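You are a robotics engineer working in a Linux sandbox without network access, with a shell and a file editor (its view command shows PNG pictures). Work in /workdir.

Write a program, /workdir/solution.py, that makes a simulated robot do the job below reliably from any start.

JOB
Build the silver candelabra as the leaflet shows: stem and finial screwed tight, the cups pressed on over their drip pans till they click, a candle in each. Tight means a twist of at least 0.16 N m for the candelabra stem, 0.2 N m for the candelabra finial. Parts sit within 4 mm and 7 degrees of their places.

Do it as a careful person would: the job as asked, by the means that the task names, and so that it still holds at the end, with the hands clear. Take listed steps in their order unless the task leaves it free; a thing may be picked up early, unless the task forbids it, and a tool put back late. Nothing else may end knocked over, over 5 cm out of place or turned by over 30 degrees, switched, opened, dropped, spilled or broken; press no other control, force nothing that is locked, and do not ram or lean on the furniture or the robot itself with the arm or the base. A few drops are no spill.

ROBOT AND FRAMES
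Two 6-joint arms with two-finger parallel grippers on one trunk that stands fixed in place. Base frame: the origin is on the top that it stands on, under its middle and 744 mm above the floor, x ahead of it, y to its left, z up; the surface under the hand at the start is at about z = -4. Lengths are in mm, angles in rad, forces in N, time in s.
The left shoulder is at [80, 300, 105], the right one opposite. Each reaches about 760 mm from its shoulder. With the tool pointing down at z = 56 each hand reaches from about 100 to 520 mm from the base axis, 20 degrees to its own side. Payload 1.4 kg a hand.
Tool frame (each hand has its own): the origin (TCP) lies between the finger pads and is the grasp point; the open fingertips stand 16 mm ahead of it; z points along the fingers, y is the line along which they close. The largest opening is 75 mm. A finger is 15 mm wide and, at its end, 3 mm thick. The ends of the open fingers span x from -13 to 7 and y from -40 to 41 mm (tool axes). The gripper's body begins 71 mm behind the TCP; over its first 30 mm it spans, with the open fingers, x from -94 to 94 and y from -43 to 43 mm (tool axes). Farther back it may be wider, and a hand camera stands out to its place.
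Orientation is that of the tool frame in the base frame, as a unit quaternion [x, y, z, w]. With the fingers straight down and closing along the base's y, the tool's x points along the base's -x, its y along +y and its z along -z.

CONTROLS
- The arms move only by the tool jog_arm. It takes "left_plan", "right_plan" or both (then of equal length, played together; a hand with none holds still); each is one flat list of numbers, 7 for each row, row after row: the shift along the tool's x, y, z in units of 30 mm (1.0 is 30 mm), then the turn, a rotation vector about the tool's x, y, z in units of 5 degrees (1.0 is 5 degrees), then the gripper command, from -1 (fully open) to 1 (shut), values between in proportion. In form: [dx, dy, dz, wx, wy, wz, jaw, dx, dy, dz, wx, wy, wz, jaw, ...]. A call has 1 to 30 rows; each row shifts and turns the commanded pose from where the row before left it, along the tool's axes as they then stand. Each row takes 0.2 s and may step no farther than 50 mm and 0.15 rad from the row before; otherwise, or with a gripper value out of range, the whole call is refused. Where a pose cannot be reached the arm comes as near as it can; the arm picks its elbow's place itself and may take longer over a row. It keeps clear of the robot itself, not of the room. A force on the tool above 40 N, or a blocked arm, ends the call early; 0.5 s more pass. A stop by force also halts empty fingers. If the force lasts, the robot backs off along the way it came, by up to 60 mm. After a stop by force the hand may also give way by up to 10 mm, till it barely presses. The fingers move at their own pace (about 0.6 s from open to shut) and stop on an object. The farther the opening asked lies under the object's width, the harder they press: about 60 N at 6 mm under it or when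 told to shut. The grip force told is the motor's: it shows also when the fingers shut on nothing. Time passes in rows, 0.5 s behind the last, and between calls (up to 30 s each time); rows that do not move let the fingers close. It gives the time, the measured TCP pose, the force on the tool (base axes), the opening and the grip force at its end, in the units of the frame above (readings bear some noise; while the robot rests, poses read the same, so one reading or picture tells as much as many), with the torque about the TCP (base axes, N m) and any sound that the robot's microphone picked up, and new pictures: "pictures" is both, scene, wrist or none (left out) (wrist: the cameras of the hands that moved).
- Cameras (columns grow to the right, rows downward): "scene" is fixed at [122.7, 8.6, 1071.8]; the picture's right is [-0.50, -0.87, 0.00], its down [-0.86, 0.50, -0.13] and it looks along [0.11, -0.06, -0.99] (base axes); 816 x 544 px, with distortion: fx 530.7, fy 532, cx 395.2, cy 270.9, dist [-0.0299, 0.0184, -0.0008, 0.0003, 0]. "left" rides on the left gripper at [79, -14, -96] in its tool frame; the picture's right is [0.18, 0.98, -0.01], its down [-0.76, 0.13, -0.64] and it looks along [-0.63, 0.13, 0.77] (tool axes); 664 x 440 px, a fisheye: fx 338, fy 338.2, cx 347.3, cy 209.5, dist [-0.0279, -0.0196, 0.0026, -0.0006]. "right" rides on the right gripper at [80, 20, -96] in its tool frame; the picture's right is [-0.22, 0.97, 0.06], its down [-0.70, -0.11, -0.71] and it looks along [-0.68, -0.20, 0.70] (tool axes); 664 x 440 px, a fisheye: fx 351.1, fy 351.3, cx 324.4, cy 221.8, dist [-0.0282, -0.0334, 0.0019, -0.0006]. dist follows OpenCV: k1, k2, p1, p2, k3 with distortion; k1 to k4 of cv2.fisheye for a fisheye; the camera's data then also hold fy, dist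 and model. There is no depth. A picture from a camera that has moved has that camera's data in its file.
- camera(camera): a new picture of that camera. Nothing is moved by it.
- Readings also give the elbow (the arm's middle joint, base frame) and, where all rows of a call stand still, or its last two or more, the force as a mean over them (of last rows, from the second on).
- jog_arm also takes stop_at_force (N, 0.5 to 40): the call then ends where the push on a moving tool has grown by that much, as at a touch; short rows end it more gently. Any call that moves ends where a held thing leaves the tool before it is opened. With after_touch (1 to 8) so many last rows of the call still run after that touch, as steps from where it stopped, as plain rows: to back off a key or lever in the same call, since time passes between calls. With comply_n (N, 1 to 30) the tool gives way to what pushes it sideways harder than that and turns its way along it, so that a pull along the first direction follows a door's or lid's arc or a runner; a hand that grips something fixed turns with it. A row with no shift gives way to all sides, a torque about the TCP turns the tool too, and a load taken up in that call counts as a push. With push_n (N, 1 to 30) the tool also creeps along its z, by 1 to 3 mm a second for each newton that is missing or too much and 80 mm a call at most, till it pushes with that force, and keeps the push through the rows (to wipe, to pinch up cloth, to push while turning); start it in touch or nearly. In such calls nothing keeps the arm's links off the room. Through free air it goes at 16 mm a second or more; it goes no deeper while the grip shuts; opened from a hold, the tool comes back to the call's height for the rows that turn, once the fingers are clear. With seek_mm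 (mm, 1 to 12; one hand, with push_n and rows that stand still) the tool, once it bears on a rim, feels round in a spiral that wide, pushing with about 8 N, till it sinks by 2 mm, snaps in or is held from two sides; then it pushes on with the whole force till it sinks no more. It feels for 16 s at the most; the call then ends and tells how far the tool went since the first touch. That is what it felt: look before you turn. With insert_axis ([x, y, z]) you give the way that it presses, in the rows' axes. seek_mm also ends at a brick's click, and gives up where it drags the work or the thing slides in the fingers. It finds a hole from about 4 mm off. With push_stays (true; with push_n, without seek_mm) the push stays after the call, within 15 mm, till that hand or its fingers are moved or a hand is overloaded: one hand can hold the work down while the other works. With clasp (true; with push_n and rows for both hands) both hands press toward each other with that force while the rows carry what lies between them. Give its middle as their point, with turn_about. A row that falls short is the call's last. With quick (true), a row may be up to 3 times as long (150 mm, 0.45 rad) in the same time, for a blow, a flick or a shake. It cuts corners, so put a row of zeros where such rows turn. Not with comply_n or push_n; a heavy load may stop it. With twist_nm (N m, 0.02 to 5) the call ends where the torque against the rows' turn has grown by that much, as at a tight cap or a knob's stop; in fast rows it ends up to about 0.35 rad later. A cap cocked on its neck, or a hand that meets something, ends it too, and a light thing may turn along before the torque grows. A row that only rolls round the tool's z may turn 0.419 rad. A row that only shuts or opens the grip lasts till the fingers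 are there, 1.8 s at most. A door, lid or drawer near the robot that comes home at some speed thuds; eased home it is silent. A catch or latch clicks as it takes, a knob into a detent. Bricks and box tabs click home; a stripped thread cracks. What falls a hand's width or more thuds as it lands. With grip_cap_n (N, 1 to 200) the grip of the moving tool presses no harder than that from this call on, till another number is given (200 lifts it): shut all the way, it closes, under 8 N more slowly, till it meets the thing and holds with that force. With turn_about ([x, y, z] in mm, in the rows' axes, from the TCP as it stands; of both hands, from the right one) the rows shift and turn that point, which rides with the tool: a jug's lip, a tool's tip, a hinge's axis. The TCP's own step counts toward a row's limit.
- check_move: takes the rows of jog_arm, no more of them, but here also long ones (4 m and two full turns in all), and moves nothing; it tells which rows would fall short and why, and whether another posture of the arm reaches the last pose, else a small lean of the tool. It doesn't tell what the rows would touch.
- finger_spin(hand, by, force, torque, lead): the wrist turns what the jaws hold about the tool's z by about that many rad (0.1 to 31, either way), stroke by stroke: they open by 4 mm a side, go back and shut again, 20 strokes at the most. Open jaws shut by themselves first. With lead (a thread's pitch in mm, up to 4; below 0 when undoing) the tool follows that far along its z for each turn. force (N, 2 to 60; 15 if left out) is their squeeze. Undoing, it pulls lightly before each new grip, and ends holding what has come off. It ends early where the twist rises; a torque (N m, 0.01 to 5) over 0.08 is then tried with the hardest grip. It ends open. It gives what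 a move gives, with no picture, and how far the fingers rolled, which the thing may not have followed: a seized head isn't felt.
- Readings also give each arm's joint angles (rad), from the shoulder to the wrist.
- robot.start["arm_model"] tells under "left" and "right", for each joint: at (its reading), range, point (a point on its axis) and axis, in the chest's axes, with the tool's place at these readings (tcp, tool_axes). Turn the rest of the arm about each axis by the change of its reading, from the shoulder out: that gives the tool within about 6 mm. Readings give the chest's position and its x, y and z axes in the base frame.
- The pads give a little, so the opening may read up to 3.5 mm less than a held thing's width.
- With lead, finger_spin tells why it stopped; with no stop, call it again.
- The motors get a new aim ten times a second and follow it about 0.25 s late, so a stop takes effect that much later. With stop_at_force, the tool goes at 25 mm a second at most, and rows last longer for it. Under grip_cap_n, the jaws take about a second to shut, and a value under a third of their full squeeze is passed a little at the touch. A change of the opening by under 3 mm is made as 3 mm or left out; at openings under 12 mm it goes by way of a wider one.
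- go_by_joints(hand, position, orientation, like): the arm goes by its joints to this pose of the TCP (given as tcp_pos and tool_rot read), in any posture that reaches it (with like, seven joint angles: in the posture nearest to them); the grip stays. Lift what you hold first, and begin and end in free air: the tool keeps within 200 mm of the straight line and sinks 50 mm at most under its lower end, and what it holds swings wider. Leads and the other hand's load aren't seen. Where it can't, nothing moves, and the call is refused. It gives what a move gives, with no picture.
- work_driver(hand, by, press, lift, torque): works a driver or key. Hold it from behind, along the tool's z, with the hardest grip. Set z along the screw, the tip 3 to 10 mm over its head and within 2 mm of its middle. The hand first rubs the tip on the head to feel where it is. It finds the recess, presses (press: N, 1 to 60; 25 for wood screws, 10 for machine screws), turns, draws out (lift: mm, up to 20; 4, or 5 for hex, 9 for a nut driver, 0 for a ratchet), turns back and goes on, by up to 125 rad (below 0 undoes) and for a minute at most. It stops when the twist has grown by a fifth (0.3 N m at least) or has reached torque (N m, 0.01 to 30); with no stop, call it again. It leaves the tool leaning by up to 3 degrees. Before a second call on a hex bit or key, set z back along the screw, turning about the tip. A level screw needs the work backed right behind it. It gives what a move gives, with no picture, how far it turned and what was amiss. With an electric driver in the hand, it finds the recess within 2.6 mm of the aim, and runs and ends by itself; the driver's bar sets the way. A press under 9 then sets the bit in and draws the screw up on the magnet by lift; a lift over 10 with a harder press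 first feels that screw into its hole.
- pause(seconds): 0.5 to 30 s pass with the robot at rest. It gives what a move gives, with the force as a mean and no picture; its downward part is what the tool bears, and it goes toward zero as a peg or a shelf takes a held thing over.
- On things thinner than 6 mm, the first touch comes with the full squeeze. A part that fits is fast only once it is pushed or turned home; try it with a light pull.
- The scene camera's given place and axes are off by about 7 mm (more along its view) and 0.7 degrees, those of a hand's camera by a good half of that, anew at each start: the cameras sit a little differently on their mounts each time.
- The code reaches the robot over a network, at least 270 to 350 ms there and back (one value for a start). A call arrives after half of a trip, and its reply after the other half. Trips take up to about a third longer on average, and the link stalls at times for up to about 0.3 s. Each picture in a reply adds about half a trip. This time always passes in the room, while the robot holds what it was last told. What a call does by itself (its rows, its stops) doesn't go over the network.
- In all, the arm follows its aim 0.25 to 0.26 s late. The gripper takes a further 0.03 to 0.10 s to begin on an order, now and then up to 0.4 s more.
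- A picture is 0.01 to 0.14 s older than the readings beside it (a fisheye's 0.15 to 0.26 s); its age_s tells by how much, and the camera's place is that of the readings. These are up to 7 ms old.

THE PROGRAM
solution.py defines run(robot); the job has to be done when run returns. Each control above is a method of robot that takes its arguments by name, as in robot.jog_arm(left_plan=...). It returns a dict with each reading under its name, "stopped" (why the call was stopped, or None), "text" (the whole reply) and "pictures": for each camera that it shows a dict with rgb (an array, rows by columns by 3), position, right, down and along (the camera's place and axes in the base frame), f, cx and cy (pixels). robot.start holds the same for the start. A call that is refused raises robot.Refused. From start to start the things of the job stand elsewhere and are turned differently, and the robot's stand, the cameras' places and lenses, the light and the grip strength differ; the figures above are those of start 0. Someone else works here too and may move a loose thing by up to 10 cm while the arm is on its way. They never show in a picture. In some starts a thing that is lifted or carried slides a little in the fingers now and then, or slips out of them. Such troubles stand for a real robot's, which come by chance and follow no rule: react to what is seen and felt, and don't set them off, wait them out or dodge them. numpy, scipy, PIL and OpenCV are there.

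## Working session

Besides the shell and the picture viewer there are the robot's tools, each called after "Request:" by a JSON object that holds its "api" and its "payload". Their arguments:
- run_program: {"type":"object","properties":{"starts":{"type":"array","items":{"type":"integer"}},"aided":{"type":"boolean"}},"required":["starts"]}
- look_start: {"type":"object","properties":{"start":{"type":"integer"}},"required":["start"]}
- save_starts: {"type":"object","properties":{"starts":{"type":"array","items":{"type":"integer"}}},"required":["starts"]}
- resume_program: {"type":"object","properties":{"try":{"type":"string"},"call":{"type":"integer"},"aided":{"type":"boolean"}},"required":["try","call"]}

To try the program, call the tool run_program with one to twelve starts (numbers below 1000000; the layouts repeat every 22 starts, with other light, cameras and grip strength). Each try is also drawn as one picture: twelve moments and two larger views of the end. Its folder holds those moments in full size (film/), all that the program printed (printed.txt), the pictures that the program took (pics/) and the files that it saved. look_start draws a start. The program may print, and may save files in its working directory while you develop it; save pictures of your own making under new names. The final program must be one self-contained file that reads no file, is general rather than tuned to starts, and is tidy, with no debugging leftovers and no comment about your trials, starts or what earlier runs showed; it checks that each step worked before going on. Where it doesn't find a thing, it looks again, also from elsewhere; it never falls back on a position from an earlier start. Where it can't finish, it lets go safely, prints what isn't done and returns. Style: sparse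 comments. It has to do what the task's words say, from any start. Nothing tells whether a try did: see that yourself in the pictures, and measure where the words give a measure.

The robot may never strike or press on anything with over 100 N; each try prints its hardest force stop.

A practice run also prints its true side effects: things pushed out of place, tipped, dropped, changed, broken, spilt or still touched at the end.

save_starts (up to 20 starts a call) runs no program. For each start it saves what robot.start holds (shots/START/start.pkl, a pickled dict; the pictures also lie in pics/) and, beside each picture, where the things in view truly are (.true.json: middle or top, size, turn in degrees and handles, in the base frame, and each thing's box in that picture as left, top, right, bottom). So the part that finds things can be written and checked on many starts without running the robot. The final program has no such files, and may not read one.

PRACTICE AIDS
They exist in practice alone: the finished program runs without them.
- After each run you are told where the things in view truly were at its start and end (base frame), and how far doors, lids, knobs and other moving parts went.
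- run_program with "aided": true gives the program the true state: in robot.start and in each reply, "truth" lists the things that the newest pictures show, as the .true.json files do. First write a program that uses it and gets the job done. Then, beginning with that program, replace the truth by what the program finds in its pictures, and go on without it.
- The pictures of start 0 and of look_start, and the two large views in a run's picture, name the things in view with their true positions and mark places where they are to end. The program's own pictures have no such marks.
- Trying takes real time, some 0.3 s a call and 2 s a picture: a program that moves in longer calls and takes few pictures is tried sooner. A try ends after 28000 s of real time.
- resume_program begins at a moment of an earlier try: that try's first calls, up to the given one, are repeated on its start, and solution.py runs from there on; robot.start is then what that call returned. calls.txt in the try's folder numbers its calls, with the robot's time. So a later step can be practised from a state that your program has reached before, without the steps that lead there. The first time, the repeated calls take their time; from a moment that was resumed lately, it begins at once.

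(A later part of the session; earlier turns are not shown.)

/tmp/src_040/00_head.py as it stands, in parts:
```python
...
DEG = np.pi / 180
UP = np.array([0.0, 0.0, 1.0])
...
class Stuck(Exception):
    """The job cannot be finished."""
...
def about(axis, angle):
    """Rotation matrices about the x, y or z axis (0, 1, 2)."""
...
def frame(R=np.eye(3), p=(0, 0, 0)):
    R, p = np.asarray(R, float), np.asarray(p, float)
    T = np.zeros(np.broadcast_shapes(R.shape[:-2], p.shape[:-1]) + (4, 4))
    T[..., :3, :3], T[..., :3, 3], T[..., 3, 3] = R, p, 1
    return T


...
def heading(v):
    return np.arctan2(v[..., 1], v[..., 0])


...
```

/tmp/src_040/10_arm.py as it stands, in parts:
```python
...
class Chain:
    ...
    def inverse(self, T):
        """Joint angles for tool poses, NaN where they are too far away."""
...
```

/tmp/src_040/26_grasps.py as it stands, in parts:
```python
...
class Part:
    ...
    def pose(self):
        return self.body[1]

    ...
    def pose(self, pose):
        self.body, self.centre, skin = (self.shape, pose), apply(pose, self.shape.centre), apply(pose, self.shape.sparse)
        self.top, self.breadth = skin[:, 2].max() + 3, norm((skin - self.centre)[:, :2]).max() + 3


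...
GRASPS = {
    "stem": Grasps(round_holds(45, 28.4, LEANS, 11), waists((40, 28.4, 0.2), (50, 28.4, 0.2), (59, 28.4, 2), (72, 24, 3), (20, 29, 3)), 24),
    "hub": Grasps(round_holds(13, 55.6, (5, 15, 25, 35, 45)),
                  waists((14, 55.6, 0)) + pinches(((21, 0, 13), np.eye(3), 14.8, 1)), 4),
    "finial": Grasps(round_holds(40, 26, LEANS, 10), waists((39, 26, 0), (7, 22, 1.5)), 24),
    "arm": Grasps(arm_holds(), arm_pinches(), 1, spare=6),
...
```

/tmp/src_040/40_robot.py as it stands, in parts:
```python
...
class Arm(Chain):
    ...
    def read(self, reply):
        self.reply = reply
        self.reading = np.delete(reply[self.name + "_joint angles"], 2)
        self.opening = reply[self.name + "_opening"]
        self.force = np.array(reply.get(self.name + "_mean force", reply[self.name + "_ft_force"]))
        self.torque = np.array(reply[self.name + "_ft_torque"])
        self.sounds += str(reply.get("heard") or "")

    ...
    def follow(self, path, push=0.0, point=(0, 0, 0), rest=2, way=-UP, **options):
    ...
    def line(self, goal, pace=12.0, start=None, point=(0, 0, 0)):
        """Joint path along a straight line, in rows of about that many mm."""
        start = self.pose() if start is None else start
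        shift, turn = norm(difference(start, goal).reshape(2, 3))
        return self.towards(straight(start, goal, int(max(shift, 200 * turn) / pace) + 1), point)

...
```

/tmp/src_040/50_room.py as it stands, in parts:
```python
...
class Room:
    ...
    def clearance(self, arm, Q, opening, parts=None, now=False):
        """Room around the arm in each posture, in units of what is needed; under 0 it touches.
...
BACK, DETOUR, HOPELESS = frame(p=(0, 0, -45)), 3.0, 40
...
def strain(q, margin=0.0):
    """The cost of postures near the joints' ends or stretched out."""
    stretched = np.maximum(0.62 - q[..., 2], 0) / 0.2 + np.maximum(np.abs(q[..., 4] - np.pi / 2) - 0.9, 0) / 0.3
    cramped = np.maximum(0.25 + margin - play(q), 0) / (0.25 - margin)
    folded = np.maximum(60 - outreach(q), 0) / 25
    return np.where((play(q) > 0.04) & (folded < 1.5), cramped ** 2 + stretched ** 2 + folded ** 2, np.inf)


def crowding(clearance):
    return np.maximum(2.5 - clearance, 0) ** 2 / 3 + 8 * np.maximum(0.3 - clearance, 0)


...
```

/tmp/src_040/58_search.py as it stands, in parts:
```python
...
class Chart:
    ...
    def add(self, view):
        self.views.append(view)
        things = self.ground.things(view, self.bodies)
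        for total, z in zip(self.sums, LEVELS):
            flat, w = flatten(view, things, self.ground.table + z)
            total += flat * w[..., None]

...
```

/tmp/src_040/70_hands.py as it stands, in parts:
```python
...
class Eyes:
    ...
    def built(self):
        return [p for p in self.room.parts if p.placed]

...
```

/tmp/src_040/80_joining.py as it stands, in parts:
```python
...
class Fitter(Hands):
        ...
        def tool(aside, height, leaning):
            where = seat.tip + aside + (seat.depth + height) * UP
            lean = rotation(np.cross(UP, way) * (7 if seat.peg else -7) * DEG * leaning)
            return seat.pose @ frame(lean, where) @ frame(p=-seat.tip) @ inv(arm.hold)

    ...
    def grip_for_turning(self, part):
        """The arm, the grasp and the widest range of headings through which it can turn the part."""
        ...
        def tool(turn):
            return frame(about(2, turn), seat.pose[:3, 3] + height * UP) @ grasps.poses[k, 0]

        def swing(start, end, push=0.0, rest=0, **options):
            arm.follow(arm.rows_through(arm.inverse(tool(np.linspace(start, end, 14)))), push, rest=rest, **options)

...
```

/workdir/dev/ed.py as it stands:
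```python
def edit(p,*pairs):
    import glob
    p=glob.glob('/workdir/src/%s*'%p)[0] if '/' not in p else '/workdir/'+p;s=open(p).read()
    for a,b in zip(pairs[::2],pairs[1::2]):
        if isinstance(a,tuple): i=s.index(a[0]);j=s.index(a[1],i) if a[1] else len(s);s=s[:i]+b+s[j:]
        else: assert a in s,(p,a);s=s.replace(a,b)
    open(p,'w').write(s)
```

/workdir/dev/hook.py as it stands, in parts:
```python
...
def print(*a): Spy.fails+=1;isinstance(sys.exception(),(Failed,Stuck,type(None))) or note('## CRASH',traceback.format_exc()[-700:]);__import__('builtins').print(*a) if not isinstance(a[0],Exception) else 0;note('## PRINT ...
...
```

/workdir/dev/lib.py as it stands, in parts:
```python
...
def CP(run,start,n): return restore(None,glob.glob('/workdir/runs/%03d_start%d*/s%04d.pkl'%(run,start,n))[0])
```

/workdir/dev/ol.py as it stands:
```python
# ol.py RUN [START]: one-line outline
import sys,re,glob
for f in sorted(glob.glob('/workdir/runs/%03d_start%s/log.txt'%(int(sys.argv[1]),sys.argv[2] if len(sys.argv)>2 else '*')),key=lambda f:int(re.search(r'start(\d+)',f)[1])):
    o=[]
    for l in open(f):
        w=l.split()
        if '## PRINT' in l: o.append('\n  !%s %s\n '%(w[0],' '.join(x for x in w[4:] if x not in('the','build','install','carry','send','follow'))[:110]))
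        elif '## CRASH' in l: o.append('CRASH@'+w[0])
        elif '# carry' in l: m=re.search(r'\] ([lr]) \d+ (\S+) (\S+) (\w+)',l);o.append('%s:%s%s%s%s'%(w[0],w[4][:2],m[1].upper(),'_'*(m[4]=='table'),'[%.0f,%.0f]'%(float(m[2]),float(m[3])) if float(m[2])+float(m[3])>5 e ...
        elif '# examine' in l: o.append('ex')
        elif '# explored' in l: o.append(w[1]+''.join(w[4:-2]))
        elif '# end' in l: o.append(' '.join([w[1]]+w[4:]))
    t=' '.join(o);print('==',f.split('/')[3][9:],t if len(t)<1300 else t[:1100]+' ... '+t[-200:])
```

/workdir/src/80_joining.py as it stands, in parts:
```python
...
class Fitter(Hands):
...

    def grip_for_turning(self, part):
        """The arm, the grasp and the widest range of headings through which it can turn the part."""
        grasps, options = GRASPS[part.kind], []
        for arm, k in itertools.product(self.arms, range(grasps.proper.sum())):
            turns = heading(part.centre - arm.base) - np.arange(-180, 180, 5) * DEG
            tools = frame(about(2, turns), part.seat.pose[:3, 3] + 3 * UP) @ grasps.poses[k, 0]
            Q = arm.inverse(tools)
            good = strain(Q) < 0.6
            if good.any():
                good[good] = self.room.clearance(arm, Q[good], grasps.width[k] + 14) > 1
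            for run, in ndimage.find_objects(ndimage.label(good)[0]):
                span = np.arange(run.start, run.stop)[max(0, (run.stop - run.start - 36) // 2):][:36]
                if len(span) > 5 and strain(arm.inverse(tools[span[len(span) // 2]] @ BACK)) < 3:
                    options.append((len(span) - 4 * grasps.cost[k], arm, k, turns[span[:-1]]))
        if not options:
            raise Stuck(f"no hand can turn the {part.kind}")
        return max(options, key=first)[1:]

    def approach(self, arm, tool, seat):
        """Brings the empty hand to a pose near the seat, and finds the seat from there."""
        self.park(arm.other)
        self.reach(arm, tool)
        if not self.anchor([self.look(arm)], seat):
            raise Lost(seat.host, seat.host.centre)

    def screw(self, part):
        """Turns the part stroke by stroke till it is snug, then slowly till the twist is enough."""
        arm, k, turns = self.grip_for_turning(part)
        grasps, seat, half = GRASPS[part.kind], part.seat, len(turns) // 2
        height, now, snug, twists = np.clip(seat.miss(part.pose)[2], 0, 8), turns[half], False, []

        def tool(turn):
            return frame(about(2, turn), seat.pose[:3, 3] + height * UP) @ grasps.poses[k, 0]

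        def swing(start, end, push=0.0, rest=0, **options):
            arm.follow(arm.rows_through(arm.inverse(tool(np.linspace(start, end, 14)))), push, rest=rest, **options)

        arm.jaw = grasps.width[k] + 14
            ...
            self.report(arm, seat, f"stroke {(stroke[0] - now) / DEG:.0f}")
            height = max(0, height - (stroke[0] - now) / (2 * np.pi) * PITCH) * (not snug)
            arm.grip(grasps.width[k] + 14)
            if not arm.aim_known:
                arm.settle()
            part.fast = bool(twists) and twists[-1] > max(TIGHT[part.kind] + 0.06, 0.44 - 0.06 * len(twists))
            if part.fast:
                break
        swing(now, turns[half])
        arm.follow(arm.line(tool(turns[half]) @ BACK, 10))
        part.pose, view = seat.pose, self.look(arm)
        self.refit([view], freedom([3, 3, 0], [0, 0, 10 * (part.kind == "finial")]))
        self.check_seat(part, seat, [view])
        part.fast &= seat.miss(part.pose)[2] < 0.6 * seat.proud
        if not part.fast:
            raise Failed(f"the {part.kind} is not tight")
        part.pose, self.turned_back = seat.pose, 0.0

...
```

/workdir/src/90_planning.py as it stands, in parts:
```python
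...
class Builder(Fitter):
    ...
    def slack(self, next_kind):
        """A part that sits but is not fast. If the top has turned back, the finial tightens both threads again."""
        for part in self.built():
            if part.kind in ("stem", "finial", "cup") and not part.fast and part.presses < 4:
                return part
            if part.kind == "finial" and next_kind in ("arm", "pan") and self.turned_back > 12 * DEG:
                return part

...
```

```bash
cd /workdir; cat src/26_grasps.py src/25_parts.py; grep -n "PLAIN" src/*.py | head -3; cat dev/build.sh; cat dev/xr.py
```

```text
WEIGHT = {"foot": 20, "stem": 3.6, "hub": 1.3, "finial": 1.6, "arm": 0.8, "pan": 0.4, "cup": 0.7, "candle": 0.25}
BALANCE = {"stem": (0, 0, 45), "finial": (0, 0, 31), "arm": (42, 0, 10)}


class Part:
    seat, fast, merit, examined, moves, presses = None, False, 0.0, False, 0, 0

    def __init__(self, kind, pose, shape=None):
        self.kind, self.shape, self.weight = kind, shape or SHAPES[kind], WEIGHT.get(kind)
        self.pose, self.balance = pose, np.array(BALANCE.get(kind, self.shape.centre), float)
        self.placed = kind == "foot"

    @property
    def pose(self):
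        return self.body[1]

    @pose.setter
    def pose(self, pose):
        self.body, self.centre, skin = (self.shape, pose), apply(pose, self.shape.centre), apply(pose, self.shape.sparse)
        self.top, self.breadth = skin[:, 2].max() + 3, norm((skin - self.centre)[:, :2]).max() + 3


# ---------------------------------------------------------------- ways to take hold

def across(lean, sink=None):
    """The tool gripping a rod that runs up the z axis, leaning so many degrees from straight above.

    The fingertips pass the rod's middle by sink mm."""
    R = about(1, lean * DEG) @ FLIP
    if sink is None:
        return frame(R) @ frame(p=(1, 0, -7))
    corner = R @ np.array([[7.5, 0, 16], [-6, 0, 16]]).T
    side = np.sign(lean)
    return frame(R, (-side * (sink + (side * corner[0]).min()), 0, -(R @ [0, 0, 16 - sink])[2]))


class Grasps:
    """Tool poses in the part's frame, by kind of hold and by the part's symmetry.

    Makeshift holds serve only to get a part out of a tight spot."""

    def __init__(self, holds, makeshift, turns, force=200, spare=9):
        poses, self.width, self.cost = (np.array(a) for a in zip(*holds, *makeshift))
        self.poses = frame(about(2, np.arange(turns) * 2 * np.pi / turns)) @ poses[:, None]
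        self.proper, self.force = np.arange(len(poses)) < len(holds), force
        self.opening = np.minimum(self.width + 2 * np.where(self.proper, spare, 5), 75)


def round_holds(height, width, leans, sink=None):
    return [(shifted(across(s * lean, sink if lean > 48 else None), height * UP), width, (lean / 60) ** 2)
            for lean in leans for s in (-1, 1)]


def pinches(*spots, sinks=(3.5, 7)):
    """Holds by the fingertips from all round. A spot is a middle, the turn of the closing line, a width and a cost."""
    return [(frame(R @ about(1, spin * DEG), middle) @ frame(p=(0, 0, sink - 16)), width, cost + 3 / sink)
            for middle, R, width, cost in spots for spin in range(0, 360, 9) for sink in sinks]


def waists(*spots, **options):
    return pinches(*[(height * UP, np.eye(3), width, cost) for height, width, cost in spots], **options)


def arm_holds():
    holds = []
    for x, z, slope, cost in ((30, 9.9, -52, 0), (37, 1.3, -51, 0.1), (49, -7, -17, 0.4), (62, -6.6, 22, 0.8), (71, -0.3, 56, 1.2)):
        station = frame(about(1, (90 - slope) * DEG), (x, 0, z))
        for roll, lean, sink in itertools.product((0, 45, 78, 90, 102, 135), (60, 75, 90, 105, 120), (3.5, 5.5)):
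            for half, s in itertools.product((0, 180), (-1, 1)):
                pose = station @ frame(about(2, (roll + half) * DEG)) @ across(s * lean, sink)
                holds.append((pose, 7.2, cost + 0.4 * (5.5 - sink) + 0.3 * abs(lean - 90) / 30))
    return holds


def arm_pinches():
    stations = ((0, -11, 0), (14, 22.3, 100), (34, 5, 141), (49, -7, 107), (62, -6.6, 68), (ARM_SPAN, 9, 0), (ARM_SPAN, 33, 0))
    return pinches(*[((x, 0, z), about(1, slope * DEG) @ about(2, s * roll * DEG), 7.2, 1) for x, z, slope in stations
                     for roll in (10, 40, 65, 90, 115, 140, 170) for s in (-1, 1)], sinks=(3,))


def pan_holds():
    return [(pose, width, cost + fee) for height, fee in ((8.5, 0), (12.5, 1.5))
            for pose, width, cost in round_holds(height, 52, (5, 12, 19, 26, 33, 40))]


def end_to_end(length):
    return [(frame(about(0, s * np.pi / 2), length / 2 * UP) @ frame(p=-7 * UP), length, 2) for s in (-1, 1)]


LEANS = (20, 30, 40, 53, 57, 61, 66, 72, 80, 90)
GRASPS = {
    "stem": Grasps(round_holds(45, 28.4, LEANS, 11), waists((40, 28.4, 0.2), (50, 28.4, 0.2), (59, 28.4, 2), (72, 24, 3), (20, 29, 3)), 24),
    "hub": Grasps(round_holds(13, 55.6, (5, 15, 25, 35, 45)),
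                  waists((14, 55.6, 0)) + pinches(((21, 0, 13), np.eye(3), 14.8, 1)), 4),
    "finial": Grasps(round_holds(40, 26, LEANS, 10), waists((39, 26, 0), (7, 22, 1.5)), 24),
    "arm": Grasps(arm_holds(), arm_pinches(), 1, spare=6),
    "pan": Grasps(pan_holds(), waists((8.5, 52, 0)), 24, force=25, spare=7),
    "cup": Grasps(round_holds(29, 27, LEANS, 10), waists((26, 27, 0), sinks=(0.7, 3.5, 7)) + end_to_end(38), 24),
    "candle": Grasps(round_holds(62, 20, LEANS, 7), waists((30, 20, 0.3), (55, 20, 0), (76, 20, 0.3)), 24, force=15),
}


def hub_outline():
    quarter = np.vstack([[[28, -7.4], [28, 7.4]], arc(14.2, 31.4, 58.6, 4)])
    turns = [about(2, k * np.pi / 2)[:2, :2].T for k in range(4)]
    holes = [square(3.9, SOCKET_RADIUS)[::-1] @ t for t in turns]
    return [np.vstack([quarter @ t for t in turns]), arc(7, 345, 0, 24), *holes]


def pegs(xs, y, top):
    return [lathe([(0, 8), (3.5, 8), (3.5, top), (0, top)], x, y, 4) for x in xs]


SOCKET_RADIUS, ARM_SPAN = 20.5, 75.0
SHAPES = {
    "foot": Shape(lathe([(0, 0), (69.5, 0), (69, 6.9), (64, 10), (57.5, 15.1), (34.5, 20.2), (21, 29), (17, 34),
                         (3.5, 34), (3.5, 46.5), (2.5, 47.5), (0, 47.5)], step=2)),
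    "stem": Shape(lathe([(3.8, 12), (3.8, 0), (16, 0), (16, 14), (10.3, 22), (14.2, 34), (14.2, 56), (9, 70.8),
                         (12.4, 79), (12.4, 85), (6.6, 85), (6.6, 103.7), (3.5, 103.7), (3.5, 117.5), (2.5, 118.5),
                         (0, 118.5)])),
    "hub": Shape(prism(hub_outline(), 0, 22)),
    "finial": Shape(lathe([(3.8, 12), (3.8, 0), (11.1, 0), (11.1, 13.7), (7.3, 20), (13.2, 33), (13.2, 45.7),
                           (4.2, 56.2), (5.3, 62.4), (0, 68.5)])),
    "arm": Shape(prism([square(3.5)], -19.8, 1), prism([square(5.7)], 0, 6.1),
                 tube([(0, 4), (3, 16.6), (11, 22.8), (22, 20.8), (30.6, 9.2), (42.2, -5), (55.8, -9.1),
                       (68.4, -4.1), (ARM_SPAN, 5.6), (ARM_SPAN, 15)], 3.6),
                 lathe([(0, 12.7), (3.6, 12.7), (10.9, 20.4), (10.9, 23.5), (3.6, 23.5), (3.6, 38.7), (3, 39.7),
                        (0, 39.7)], ARM_SPAN)),
    "pan": Shape(lathe([(4.2, 2.3), (4.2, 0), (10, 0), (26, 5.3), (26, 11.4), (24.7, 11.4), (24.7, 5.7), (10, 2.3),
                        (4.2, 2.3), (4.2, 2.2)])),
    "cup": Shape(lathe([(0, 0), (9.4, 0), (9.3, 3.6), (8.1, 6.6), (8.4, 11), (13.5, 17.2), (13.5, 35.1), (14.1, 38),
                        (11.4, 38), (10.5, 36), (10.5, 20), (0, 20)])),
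    "candle": Shape(lathe([(0, 0), (10, 0), (10, 82), (2.5, 94), (0.8, 94), (0.8, 102), (0, 102)])),
    "pan tray": Shape(slab(324, -114, 114, 0, 8), slab(274, -93, -59, 8, 26), *pegs((-120, -40, 40, 120), 0, 16)),
    "arm tray": Shape(slab(324, -114, 114, 0, 8), slab(260, 30, 39, 8, 18), slab(260, 79, 99, 8, 28),
                      *pegs((-112, 112), -70, 16)),
    "plate": Shape(slab(84, -114, 114, 0, 22)),
    "mast": Shape(lathe([(0, 0), (57, 0), (57, 20), (30, 40), (0, 40)], step=8),
                  lathe([(0, 0), (50, 0), (50, 700), (0, 700)], -20, step=8)),
}
src/58_search.py:6:PLAIN = {"foot": 0.26, "candle": 0.42, "pan": 0.3, "hub": 0.18, "stem": 0.17, "arm": 0.2, "finial": 0.17, "cup": 0.18}
src/58_search.py:174:        return score / PLAIN[part.kind] * min(1, sum(counts) / len(P) / 2.4) ** 0.5 + bonus - 0.08 * misfit
src/70_hands.py:196:        if score < 0.8 * PLAIN[part.kind]:
cd /workdir; cat src/*.py dev/hook.py $(for f in $@; do echo dev/$f.py; done) > solution.py; python3 -c "import runpy;runpy.run_path('solution.py')"
STOP=lambda k,B:Spy.fails>=7 or Spy.now>4500
```

```bash
cd /workdir; python3 dev/ol.py 040 172 | tail -22 | cut -c1-200
```

```text
== 172 t230{} 103:stR 
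  !143 right arm stopped: row 14 (row 14: arm would meet robot's body; short by 35.0 mm and 0.087 rad) screw approach
  
  !166 right arm stopped: row 7 (row 7: arm would meet robot's body; short by 18.0 mm and 0.105 rad) screw approach r
  
  !189 right arm stopped: row 7 (row 7: arm would meet robot's body; short by 17.0 mm and 0.087 rad) screw approach r
  
  !216 right arm stopped: row 7 (row 7: arm would meet robot's body; short by 20.0 mm and 0.105 rad) screw approach r
  
  !239 right arm stopped: row 6 (row 6: arm would meet robot's body; short by 4.0 mm and 0.017 rad) screw approach re
  
  !262 right arm stopped: row 7 (row 7: arm would meet robot's body; short by 18.0 mm and 0.105 rad) screw approach r
  
  !285 right arm stopped: row 7 (row 7: arm would meet robot's body; short by 21.0 mm and 0.122 rad) screw approach r
  t700 real 1001 busy 545 cpu 179 mem 371
```

```bash
cd /workdir; cat dev/hook.py | cut -c1-220; cat dev/lib.py | cut -c1-200
```

```text
import pickle,time,os,sys,traceback,zlib,resource
np.set_printoptions(precision=1,suppress=True,linewidth=200)
def overlay(v,bodies,n=330,others=()):
    P,T,w=visible_edges(v,bodies,[*others,*v.clutter]);A=np.vstack([apply(p,s.sparse) for s,p in bodies]);P0=(A.min(0)+A.max(0))/2
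    z=unit(P0-v.eye);x=unit(np.cross(v.pose[:3,1],z));y=np.cross(z,x);Dd=norm(P0-v.eye)
    pr=lambda Q:np.c_[Q@x,Q@y]*(Dd/(Q@z))[:,None]
    half=np.abs(pr(A-v.eye)).max()*1.15
    g=np.linspace(-half,half,n);uv=v.project(P0+g[None,:,None]*x+g[:,None,None]*y).astype(np.float32)
    im=cv2.remap(np.ascontiguousarray(v.rgb[...,::-1]),uv[...,0],uv[...,1],cv2.INTER_CUBIC)
    for a,b in zip((pr(P-v.eye)/half+1)/2*(n-1),w): cv2.circle(im,tuple(np.round(a*8).astype(int).tolist()),5,(0,0,255) if b==1 else (0,200,0),-1,cv2.LINE_AA,3)
    return im
class Spy:
    n=0;t0=time.time();truth=[];now=0;busy=0;fails=0
    def __init__(s,robot): s.r=robot;s.start=dict(robot.start);s.Refused=robot.Refused
    def __getattr__(s,name):
        def f(**k):
            t=time.time()
            try: r=getattr(s.r,name)(**k)
            except s.Refused as e: note('!! refused',name,str(e)[:140]);raise
            Spy.n+=1;Spy.busy+=time.time()-t;Spy.now=r.get('time',Spy.now)
            if r.get('pictures'): Spy.truth=r.get('truth') or []
            ex={a:b for a,b in r.items() if not a.startswith(('left_','right_','chest')) and a not in('text','time','pictures','truth','taken','arm_model') and 'joints allow' not in a and 'so far' not in a and b}
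            if ex: note('!!',str(ex)[:160])
            return r
        return f
def note(*a):
    with open('log.txt','a') as f: __import__('builtins').print('%d t%.0f'%(Spy.n,Spy.now),*a,file=f)
def print(*a): Spy.fails+=1;isinstance(sys.exception(),(Failed,Stuck,type(None))) or note('## CRASH',traceback.format_exc()[-700:]);__import__('builtins').print(*a) if not isinstance(a[0],Exception) else 0;note('## PRINT
NAME={'foot':'foot','stem':'a stem','hub':'hub','finial':'finial','arm':'a arm','pan':'drip pan','cup':' cup','candle':'red candle'}
def say(kind,near):
    T=[t for t in Spy.truth if NAME[kind] in t['name']]
    if T: t=min(T,key=lambda t:norm(t['centre']-near));note('   T',t['name'],t['centre'],'yaw',t['yaw'],'tilt',t['tilt'],'d',t['centre']-near)
def state(a,tag=''): note(a.name[0],tag,a.pose()[:3,3],'lag',(a.aim-a.reading)/DEG,'F',a.force,(a.torque*100).round().astype(int),'o',a.opening)
_fit=fit
def fit(views,group,pose,free,others=(),*a,**k):
    T,s=_fit(views,group,pose,free,others,*a,**k);by=sys._getframe(1).f_code.co_name
    if by not in('merit','fit_trays','evidence','attempt'):
        g=[(group,np.eye(4))] if isinstance(group,Shape) else group;nm=[n for n in SHAPES if SHAPES[n] is g[-1][0]][0] if isinstance(group,Shape) else 'host%d'%len(g)
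        c=a[0] if a else apply(g[-1][1],g[-1][0].centre);note('  ',by,''.join(v.arm.name[0] for v in views),nm,'%.2f'%s,apply(T,c)-apply(pose,c),rotvec(T[:3,:3]@pose[:3,:3].T)/DEG)
        for v in views: cv2.imwrite('f%04d_%s_%s.jpg'%(v.n,by,nm),overlay(v,[(sh,T@o) for sh,o in g],others=others))
    return T,s
def wrapm(cls,name,before=None,after=None):
    f=getattr(cls,name)
    def g(*a,**k):
        if before: before(*a,**k)
        r=f(*a,**k)
        if after: after(r,*a,**k)
        return r
    setattr(cls,name,g)
def _looked(v,self,arm):
    v.n=Spy.n
    pickle.dump(dict(pic=dict(arm.reply['pictures'][arm.name],rgb=cv2.imencode('.png',v.rgb[...,::-1])[1]),tool=arm.pose(),mount=arm.mount,opening=arm.opening,hold=arm.hold,held=arm.part and arm.part.kind,arm=arm.name,q=
wrapm(Eyes,'look',after=_looked)
_fh=Hands.find_hold
def find_hold(s,arm,views,*a):
    h=arm.hold;_fh(s,arm,views,*a);p=arm.part;o=[b.body for b in s.built()];d=difference(h,arm.hold,apply(inv(h),8*UP))
    note('   hold',''.join(v.arm.name[0] for v in views),p.kind,'%.2f'%evidence(views,*p.body,o),d[:3],d[3:]/DEG)
    for v in views: cv2.imwrite('f%04d_hold_%s.jpg'%(v.n,p.kind),overlay(v,[p.body],others=o))
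Hands.find_hold=find_hold
def save(B,pending=None):
    class P(pickle.Pickler):
        def persistent_id(s,o):
            if isinstance(o,Spy): return 'robot',
            if isinstance(o,type) and globals().get(o.__name__) is o: return 'class',o.__name__
            if isinstance(o,Shape): return next((('shape',n) for n in SHAPES if SHAPES[n] is o),('mat',(o.box[1]-2).tolist()))
            if isinstance(o,dict) and 'pictures' in o: return 'reply',{k:v for k,v in o.items() if k!='pictures'}
            if isinstance(o,np.ndarray) and o.nbytes>2e5:
                n='a%08x.npz'%zlib.crc32(o.tobytes())
                if not os.path.exists(n): np.savez_compressed(n,o)
                return 'array',n
    P(open('s%04d.pkl'%Spy.n,'wb')).dump((B,pending))
def restore(robot,path):
    class U(pickle.Unpickler):
        def persistent_load(s,p):
            k=p[0]
            return robot if k=='robot' else globals()[p[1]] if k=='class' else SHAPES[p[1]] if k=='shape' else p[1] if k=='reply' else np.load(os.path.dirname(path)+'/'+p[1])['arr_0'] if k=='array' else Shape(slab(2*p[1]
    B,pending=U(open(path,'rb')).load();B.grudges={k:np.zeros((2,len(g.cost))) for k,g in GRASPS.items()}
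    return B,pending
_send=Arm.send
def send(self,aims,rest=2,**o):
    try: _send(self,aims,rest,**o)
    finally:
        with open('sends.pkl','ab') as f: pickle.dump(dict(n=Spy.n,t=Spy.now,h=self.name,aim=self.aim,read=self.reading,q=self.joints(),F=self.force,M=self.torque,o=self.opening,jaw=self.jaw,g=self.reply[self.name+'_gras
Arm.send=send
_settle=Arm.settle
def settle(self):
    a=self.reading;_settle(self);d=(self.reading-a)/DEG
    if np.abs(d).max()>2.5: note('settle moved',d,'lag',(self.aim-self.reading)/DEG)
Arm.settle=settle
def report(self,arm,seat,t):
    if arm.part is None or seat is None: state(arm,t)
    else: p=arm.pose()@arm.hold;note('  ',t,seat.miss(p),'tilt',rotvec(seat.pose[:3,:3].T@p[:3,:3])/DEG,'F',arm.force,*(['o',arm.opening] if 'press' in t else []))
    if 'press' in t and SEE:
        v=self.look(arm);cv2.imwrite('f%04d_press.jpg'%v.n,overlay(v,[(SHAPES['cup'],seat.pose),(SHAPES['pan'],seat.pose)]))
        note('   S',*['%s%s %d'%(x['name'][-4:],np.array(x['centre']),x['tilt']) for x in Spy.truth if 'hub' in x['name'] or norm(x['centre']-seat.mouth)<60])
Fitter.report=report
def _carry(s,part,picks,place,costs):
    t=effort(picks)+np.minimum(costs,40)[...,None];a,k,j=np.unravel_index(t.argmin(),t.shape);G=GRASPS[part.kind];seat=isinstance(place,Seat)
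    note('# carry',part.kind,part.centre.round(),'lr'[a],k,'%.1f %.1f'%(picks[a,k,j],costs[a,k]),'seat' if seat else 'table',(place.pose if seat else place)[:3,3].round(),'lean %.0f'%(180-tilt(G.poses[k,0])/DEG))
wrapm(Builder,'carry',_carry)
wrapm(Builder,'next_kind',save)
wrapm(Hands,'pick',after=lambda r,s,arm,part,g:(note('   picked',arm.width),say(part.kind,part.centre)))
wrapm(Fitter,'insert',lambda s,*a:(save(s,('insert',*a)),note('   insert')))
wrapm(Fitter,'gauge',after=lambda r,s,arm,*a:say(arm.part.kind,arm.part.centre))
wrapm(Fitter,'check_seat',lambda s,part,seat,v:say(part.kind,apply(seat.pose,part.shape.centre)),lambda r,s,part,seat,v:note('# seated',part.kind,seat.miss(part.pose),'%.1f'%(tilt(inv(seat.pose)@part.pose)/DEG),part.fast
wrapm(Hands,'meeting',after=lambda r,s,a,g:note('# meeting %.1f'%r[0],r[2],r[1] is not None and a.forward(r[1])[:3,3]))
wrapm(Hands,'hand_over',after=lambda r,s,a,*_:(note('# passed',a.other.width),say(a.other.part.kind,a.other.part.centre)))
wrapm(Fitter,'drag',lambda s,p:note('# drag',p))
wrapm(Hands,'work_loose',lambda s,a:note('# work loose'))
wrapm(Builder,'look_into',after=lambda r,s,seat,v:note('   look_into',seat.kind,seat.mouth,s.room.parts[-1].kind,s.room.parts[-1].centre,s.room.parts[-1].merit))
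wrapm(Builder,'recover',lambda s,t:note('# recover'))
wrapm(Eyes,'examine',lambda s,p:note('# examine',p.kind,p.centre,'%.2f'%p.merit))
wrapm(Eyes,'peek',after=lambda r,s,p,*a:note('   peek',p,[v.n for v in r]))
wrapm(Chart,'search',after=lambda r,s,*a:note('   search',*['%s%s%.1f'%(p.kind[:3],p.centre[:2].round().astype(int),p.merit) for p in r[0] if len(r[0])<6],'|',*['%s%s%.1f'%(p.kind[:3],p.centre[:2].round().astype(int),p.m
wrapm(Eyes,'explore',after=lambda r,s:note('# explored',{k:v for k,v in s.missing().items() if v},'table %.1f'%s.room.table))
RESUME=STOP=SEE=None
_run=run
def run(robot):
    robot=Spy(robot)
    if STOP: wrapm(Builder,'next_kind',after=lambda r,s:STOP(r,s) and (_ for _ in ()).throw(SystemExit))
    if RESUME:
        B,pending=restore(robot,'/workdir/runs/'+RESUME);Spy.n=int(RESUME[-8:-4]);Builder.explore=lambda s:None;Builder.__init__=lambda s,r:s.__dict__.update(B.__dict__);_nk=Builder.next_kind
        def nk(s): Builder.next_kind=_nk;getattr(s,pending[0])(*pending[1:]);return s.next_kind()
        if pending: Builder.next_kind=nk
    try: _run(robot)
    except SystemExit: pass
    except Exception: note('## CRASH',traceback.format_exc()[-900:])
    note('# end real %.0f busy %.0f cpu %.0f mem %d'%(time.time()-Spy.t0,Spy.busy,time.process_time(),resource.getrusage(0).ru_maxrss/1000))
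import sys,pickle,time,glob,os
for f in sorted(glob.glob('/workdir/src/*.py')): exec(compile(open(f).read(),f,'exec'))
np.set_printoptions(precision=2,suppress=True,linewidth=170)
_h=open('/workdir/dev/hook.py').read();exec(_h[_h.index('def overlay'):_h.index('class Spy')])
def paste(rows,out='/tmp/m.png'):
    R=[np.hstack([np.pad(i,((0,max(j.shape[0] for j in r)-i.shape[0]),(0,0),(0,0))) for i in r]) for r in rows if r]
    cv2.imwrite(out,np.vstack([np.pad(i,((0,0),(0,max(j.shape[1] for j in R)-i.shape[1]),(0,0))) for i in R]))
def sends(run):
    o=[];f=open(sorted(glob.glob(f'/workdir/runs/{run}*/sends.pkl'))[0],'rb')
    while f.peek(1): o.append(pickle.load(f))
    return o
def loadview(path):
    d=pickle.load(open(path,'rb'));p=dict(d['pic']);p['rgb']=cv2.imdecode(p['rgb'],1)[...,::-1];v=View(p);v.d=d
    if d.get('tool') is not None:
        v.pose=d['tool']@d['mount'];v.clutter=hand_bodies(d['tool'],d['opening'])
        if 'q2' in d:
            o=Chain([h for h in SIDE if h!=d['arm']][0]);v.clutter+=hand_bodies(o.forward(d['q2']),d['o2'])+[(Balls(*arm_balls(o,d['q2'])),np.eye(4))]
    return v
def V(run,n): return loadview(glob.glob('/workdir/runs/%03d*/v%04d.pkl'%(run,n))[0])
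def survey(s):
    S=pickle.load(open(f'/workdir/shots/{s}/start.pkl','rb'))
    class Rb: start=S
    H=Hands(Rb());Vs=[];T={}
    for f in sorted(glob.glob(f'/workdir/runs/02[34]_start{s}/v*.pkl')):
        v=loadview(f);v.arm=[a for a in H.arms if a.name==v.d['arm']][0];v.joints=[v.d['q'],v.d['q2']];v.openings=[v.d['opening'],v.d['o2']];Vs.append(v)
        v.clutter=robot_in(v)
        for t in v.d['truth']: T[(t['name'],tuple(np.round(np.array(t['centre'])/1)))]=t
    return H,Vs,list(T.values())
def calibrated(s):
    H,Vs,T=survey(s);z,P,A=pickle.load(open(f'/workdir/dev/cal/{s}.pkl','rb'));H.room.table=z
    for v,p in zip(Vs,P): v.pose=p
    for a,d in zip(H.arms,A): a.offset,a.flex,a.mount,a.root=d
    for v in Vs: v.joints=[v.joints[0]+v.arm.offset,v.joints[1]+v.arm.other.offset];v.clutter=robot_in(v)
    return H,Vs,T
NAME={'foot':'candelabra foot','stem':'candelabra stem','hub':'candelabra hub','finial':'candelabra finial','arm':'candelabra arm','pan':'drip pan','cup':'candle cup','candle':'red candle'}
DEBUG=[]
exec(_h[_h.index('def restore'):_h.index('_send=Arm.send')])
def CP(run,start,n): return restore(None,glob.glob('/workdir/runs/%03d_start%d*/s%04d.pkl'%(run,start,n))[0])
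```

```bash
cd /workdir; cat dev/ed.py; diff -rq src /tmp/src_040 && echo same; ls runs/040_start172*/s*.pkl | head
```

```text
def edit(p,*pairs):
    import glob
    p=glob.glob('/workdir/src/%s*'%p)[0] if '/' not in p else '/workdir/'+p;s=open(p).read()
    for a,b in zip(pairs[::2],pairs[1::2]):
        if isinstance(a,tuple): i=s.index(a[0]);j=s.index(a[1],i) if a[1] else len(s);s=s[:i]+b+s[j:]
        else: assert a in s,(p,a);s=s.replace(a,b)
    open(p,'w').write(s)
same
runs/040_start172/s0103.pkl
runs/040_start172/s0110.pkl
runs/040_start172/s0132.pkl
runs/040_start172/s0155.pkl
runs/040_start172/s0178.pkl
runs/040_start172/s0205.pkl
runs/040_start172/s0228.pkl
runs/040_start172/s0251.pkl
runs/040_start172/s0274.pkl
runs/040_start172/s0299.pkl
```

```bash
cd /workdir; export OMP_NUM_THREADS=1; python3 - <<'E'
exec(open('/workdir/dev/ed.py').read())
edit('80',('    def grip_for_turning','    def approach'),'''    def grip_for_turning(self, part):
        """The arm, the grasp, the widest range of headings through which it can turn the part, and the one to come and go in."""
        grasps, options = GRASPS[part.kind], []
        for arm, k in itertools.product(self.arms, range(grasps.proper.sum())):
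            turns, opening = heading(part.centre - arm.base) - np.arange(-180, 180, 5) * DEG, grasps.width[k] + 14
            tools = frame(about(2, turns), part.seat.pose[:3, 3] + 3 * UP) @ grasps.poses[k, 0]
            Q, away = arm.inverse(tools), arm.inverse(tools @ BACK)
            good = strain(Q) < 0.6
            if good.any():
                good[good] = self.room.clearance(arm, Q[good], opening) > 1
            for run, in ndimage.find_objects(ndimage.label(good)[0]):
                span = np.arange(run.start, run.stop)[max(0, (run.stop - run.start - 36) // 2):][:36]
                doors = span[strain(away[span]) < 3]
                if len(span) > 5 and len(doors):
                    cost = strain(away[doors]) + crowding(self.room.clearance(arm, away[doors], opening)) + abs(doors - span.mean()) / 20
                    worth = len(span) - 4 * grasps.cost[k] - 3 * cost.min() - 6 * part.tries * self.room.rng.random()
                    options.append((worth, arm, k, turns[span[:-1]], turns[doors[cost.argmin()]]))
        part.tries += 1
        if not options:
            raise Stuck(f"no hand can turn the {part.kind}")
        return max(options, key=first)[1:]

''',
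'arm, k, turns = self.grip_for_turning(part)','arm, k, turns, door = self.grip_for_turning(part)',
'0, 8), turns[half], False, []','0, 8), door, False, []',
'''        swing(now, turns[half])
        arm.follow(arm.line(tool(turns[half]) @ BACK, 10))''','''        swing(now, door)
        arm.follow(arm.line(tool(door) @ BACK, 10))''',
'.presses','.tries')
edit('90','part.presses < 4','part.tries < 5')
edit('26','presses','tries')
E
grep -n "presses" src/*.py; cat > /tmp/t.py <<'E'
exec(open('/workdir/dev/lib.py').read())
for st in (172,158,161,163,165,166,168,175,174):
  fs=sorted(glob.glob(f'/workdir/runs/040_start{st}/s[0-9]*.pkl'));done=set()
  for f in fs[:22]:
    B,pend=CP(40,st,int(f[-8:-4]))
    if pend: continue
    for p in B.built():
        if p.kind in('stem','finial') and not p.fast and p.kind not in done:
            done.add(p.kind);t=time.time();a,k,T,d=B.grip_for_turning(p)
            q=a.inverse(frame(about(2,d),p.seat.pose[:3,3]+3*UP)@GRASPS[p.kind].poses[k,0]@BACK)
            print(st,p.kind,a.name,k,len(T),'door %.0f'%((d-T.mean())/DEG),'clear %.1f'%B.room.clearance(a,q[None],42)[0],'%.1fs'%(time.time()-t))
E
python3 /tmp/t.py
```

```text
172 stem right 1 35 door 85 clear 6.0 0.2s
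158 stem right 4 35 door 0 clear 5.6 0.2s
158 finial right 2 28 door -2 clear 15.6 0.2s
161 stem right 4 35 door 0 clear 5.6 0.2s
161 finial right 2 29 door 0 clear 12.1 0.2s
163 stem right 1 35 door 75 clear 5.8 0.2s
163 finial right 2 28 door -3 clear 10.9 0.1s
165 stem right 4 35 door 0 clear 5.6 0.2s
165 finial right 4 28 door -2 clear 18.3 0.2s
166 stem right 4 35 door 0 clear 5.7 0.2s
166 finial right 2 30 door -2 clear 13.4 0.2s
168 stem left 4 35 door -0 clear 5.6 0.2s
168 finial left 4 28 door -3 clear 15.9 0.2s
175 stem right 4 35 door 0 clear 5.7 0.2s
175 finial right 2 28 door -2 clear 14.9 0.1s
174 stem right 1 35 door 85 clear 5.8 0.1s
174 finial right 0 28 door -2 clear 11.8 0.1s
```

```bash
cd /workdir; export OMP_NUM_THREADS=1; cat dev/wl.py | cut -c1-240 | head -40; cat dev/hard.py | cut -c1-240; cat dev/top.py | cut -c1-200
```

```text
def world(H,s):
    W=pickle.load(open(f'/workdir/dev/cal/W{s}.pkl','rb'));R=H.room
    R.parts=[Part(k,p) for k,p in W['parts']];R.fixtures=[Part(k,p,Shape(slab(2*b[0],-b[1],b[1],0,6)) if k=='mat' else None) for k,p,b in W['fix']]
    R.set_map(W['table'],W['heights']);H.ground=Ground.__new__(Ground);H.ground.top=W['top'];H.ground.table=W['table'];H.ground.trays=[f for f in R.fixtures if 'tray' in f.kind]
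    H.doubt=np.float32(0.3*footprint([f for f in R.fixtures if f.kind=='mat'],-20)+~grown(W['top'],20))
    return H
def why(R,A,p,pose,lift,n=5):
    G=GRASPS[p.kind];C=hold_costs(R,A,p,pose,lift,roughly=True)+(G.cost*~G.proper)[:,None]
    for f in np.argsort(C.ravel())[:n]:
        k,j=np.unravel_index(f,C.shape);T=pose@G.poses[k,j];o=[]
        if C[k,j]>99: break
        for U in (T,T@BACK,shifted(T,lift*UP)):
            q=A.inverse(U)[None];fx,gap=R.fixtures,R.gap;R.fixtures=[];R.gap=gap*0+999;c={'self':R.clearance(A,q,G.opening[k],[])[0]}
            for x in R.parts+fx: c[x.kind]=min(c.get(x.kind,9),R.clearance(A,q,G.opening[k],[x])[0]+1e-3)
            R.gap=gap;c['map']=R.clearance(A,q,G.opening[k],[])[0]+1e-3;R.fixtures=fx;w=min(c,key=c.get);o.append('%s %.1f'%(w,c[w]))
        print(A.name[0],k,'%.1f tilt%.0f roll%.0f'%(C[k,j],180-tilt(T)/DEG,np.arcsin(T[2,1])/DEG),o)
def why1(R,A,p,pose,lift,k,j):
    G=GRASPS[p.kind];T=pose@G.poses[k,j];o=[];T=shifted(T,wedge(T)*lies(pose)*(not G.proper[k]))
    for U in (T,T@BACK,shifted(T,lift)):
        q=A.inverse(U)[None];fx,gap,tb=R.fixtures,R.gap,R.table;R.fixtures=[];R.gap=gap*0+999;R.table=-999;c={'self':R.clearance(A,q,G.opening[k],[])[0]};R.table=tb;c['table']=R.clearance(A,q,G.opening[k],[])[0]+1e-4
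        for x in [x for x in R.parts if x is not p]+fx: c[x.kind]=min(c.get(x.kind,9),R.clearance(A,q,G.opening[k],[x])[0]+1e-3)
        if U is T: c['itself']=R.clearance(A,q,G.opening[k],[Part(p.kind,pose)])[0]+1e-3
        R.gap=gap;c['map']=R.clearance(A,q,G.opening[k],[])[0]+1e-3;R.fixtures=fx;w=min(c,key=c.get);o.append('%s %.1f s%.1f'%(w,c[w],strain(q)[0]))
    print('    ',A.name[0],k,'tilt%.0f roll%.0f'%(180-tilt(T)/DEG,np.arcsin(T[2,1])/DEG),o,A.inverse(T))
exec(open('/workdir/dev/mock.py').read().split("if __name__")[0])
for s in map(int,sys.argv[1:]):
    rb=M();B=world(Builder(rb),s);R=B.room
    for p in R.parts:
        if p.placed: continue
        c=B.pick_costs(p)
        if c.min()>4:
            with R.imagining([x for x in R.parts if x is p or x.placed]):
                d=B.pick_costs(p);print(s,p.kind,p.centre.round(),'tilt %.0f'%(tilt(p.pose)/DEG),'r %.0f'%min(norm((p.centre-a.base)[:2]) for a in B.arms),'%.1f alone %.1f'%(c.min(),d.min()),flush=True)
                if 4<d.min()<99: a,k,j=np.unravel_index(d.argmin(),d.shape);why1(R,B.arms[a],p,p.pose,lift_for(p)*UP,k,j)
exec(open('/workdir/dev/lib.py').read());exec(open('/workdir/dev/wl.py').read())
def plan(H,label='',marks=()):
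    R=H.room;k=.42;px=lambda P:np.c_[(450-np.atleast_2d(P)[:,1])*k,(720-np.atleast_2d(P)[:,0])*k].round().astype(np.int32)
    im=np.full((int(780*k),int(1150*k),3),90,np.uint8);g=table_grid(STEP,0)
    for m,c in((H.ground.top,(200,225,240)),(np.kron(R.heights>0,np.ones((4,4),bool)),(150,150,150))):
        p=px(g[m]);p=p[(p>=0).all(1)&(p<im.shape[1::-1]).all(1)];im[p[:,1],p[:,0]]=c
    col=dict(foot=(0,0,0),arm=(0,0,0),candle=(0,0,255),pan=(0,200,255),cup=(255,0,255),mat=(120,200,120))
    for p in R.fixtures: cv2.fillConvexPoly(im,cv2.convexHull(px(apply(p.pose,p.shape.sparse))),col.get(p.kind,(230,170,130) if 'tray' in p.kind else (60,60,60)))
    for p in R.parts:
        for q in px(apply(p.pose,p.shape.sparse)): cv2.circle(im,tuple(q.tolist()),1,col.get(p.kind,(0,100,0)),-1)
    for m in marks: cv2.circle(im,tuple(px(m)[0].tolist()),int(70*k),(0,0,255),1)
    cv2.putText(im,str(label),(5,22),0,.8,(255,255,255),2);return im
def load(s):
    H=type('H',(),{})();H.room=Room([]);return world(H,s)
if __name__=='__main__':
    I=[plan(load(int(s)),s) for s in sys.argv[1:]];cv2.imwrite('/tmp/m.png',np.vstack([np.hstack(I[i:i+3]) for i in range(0,len(I),3)]))
```

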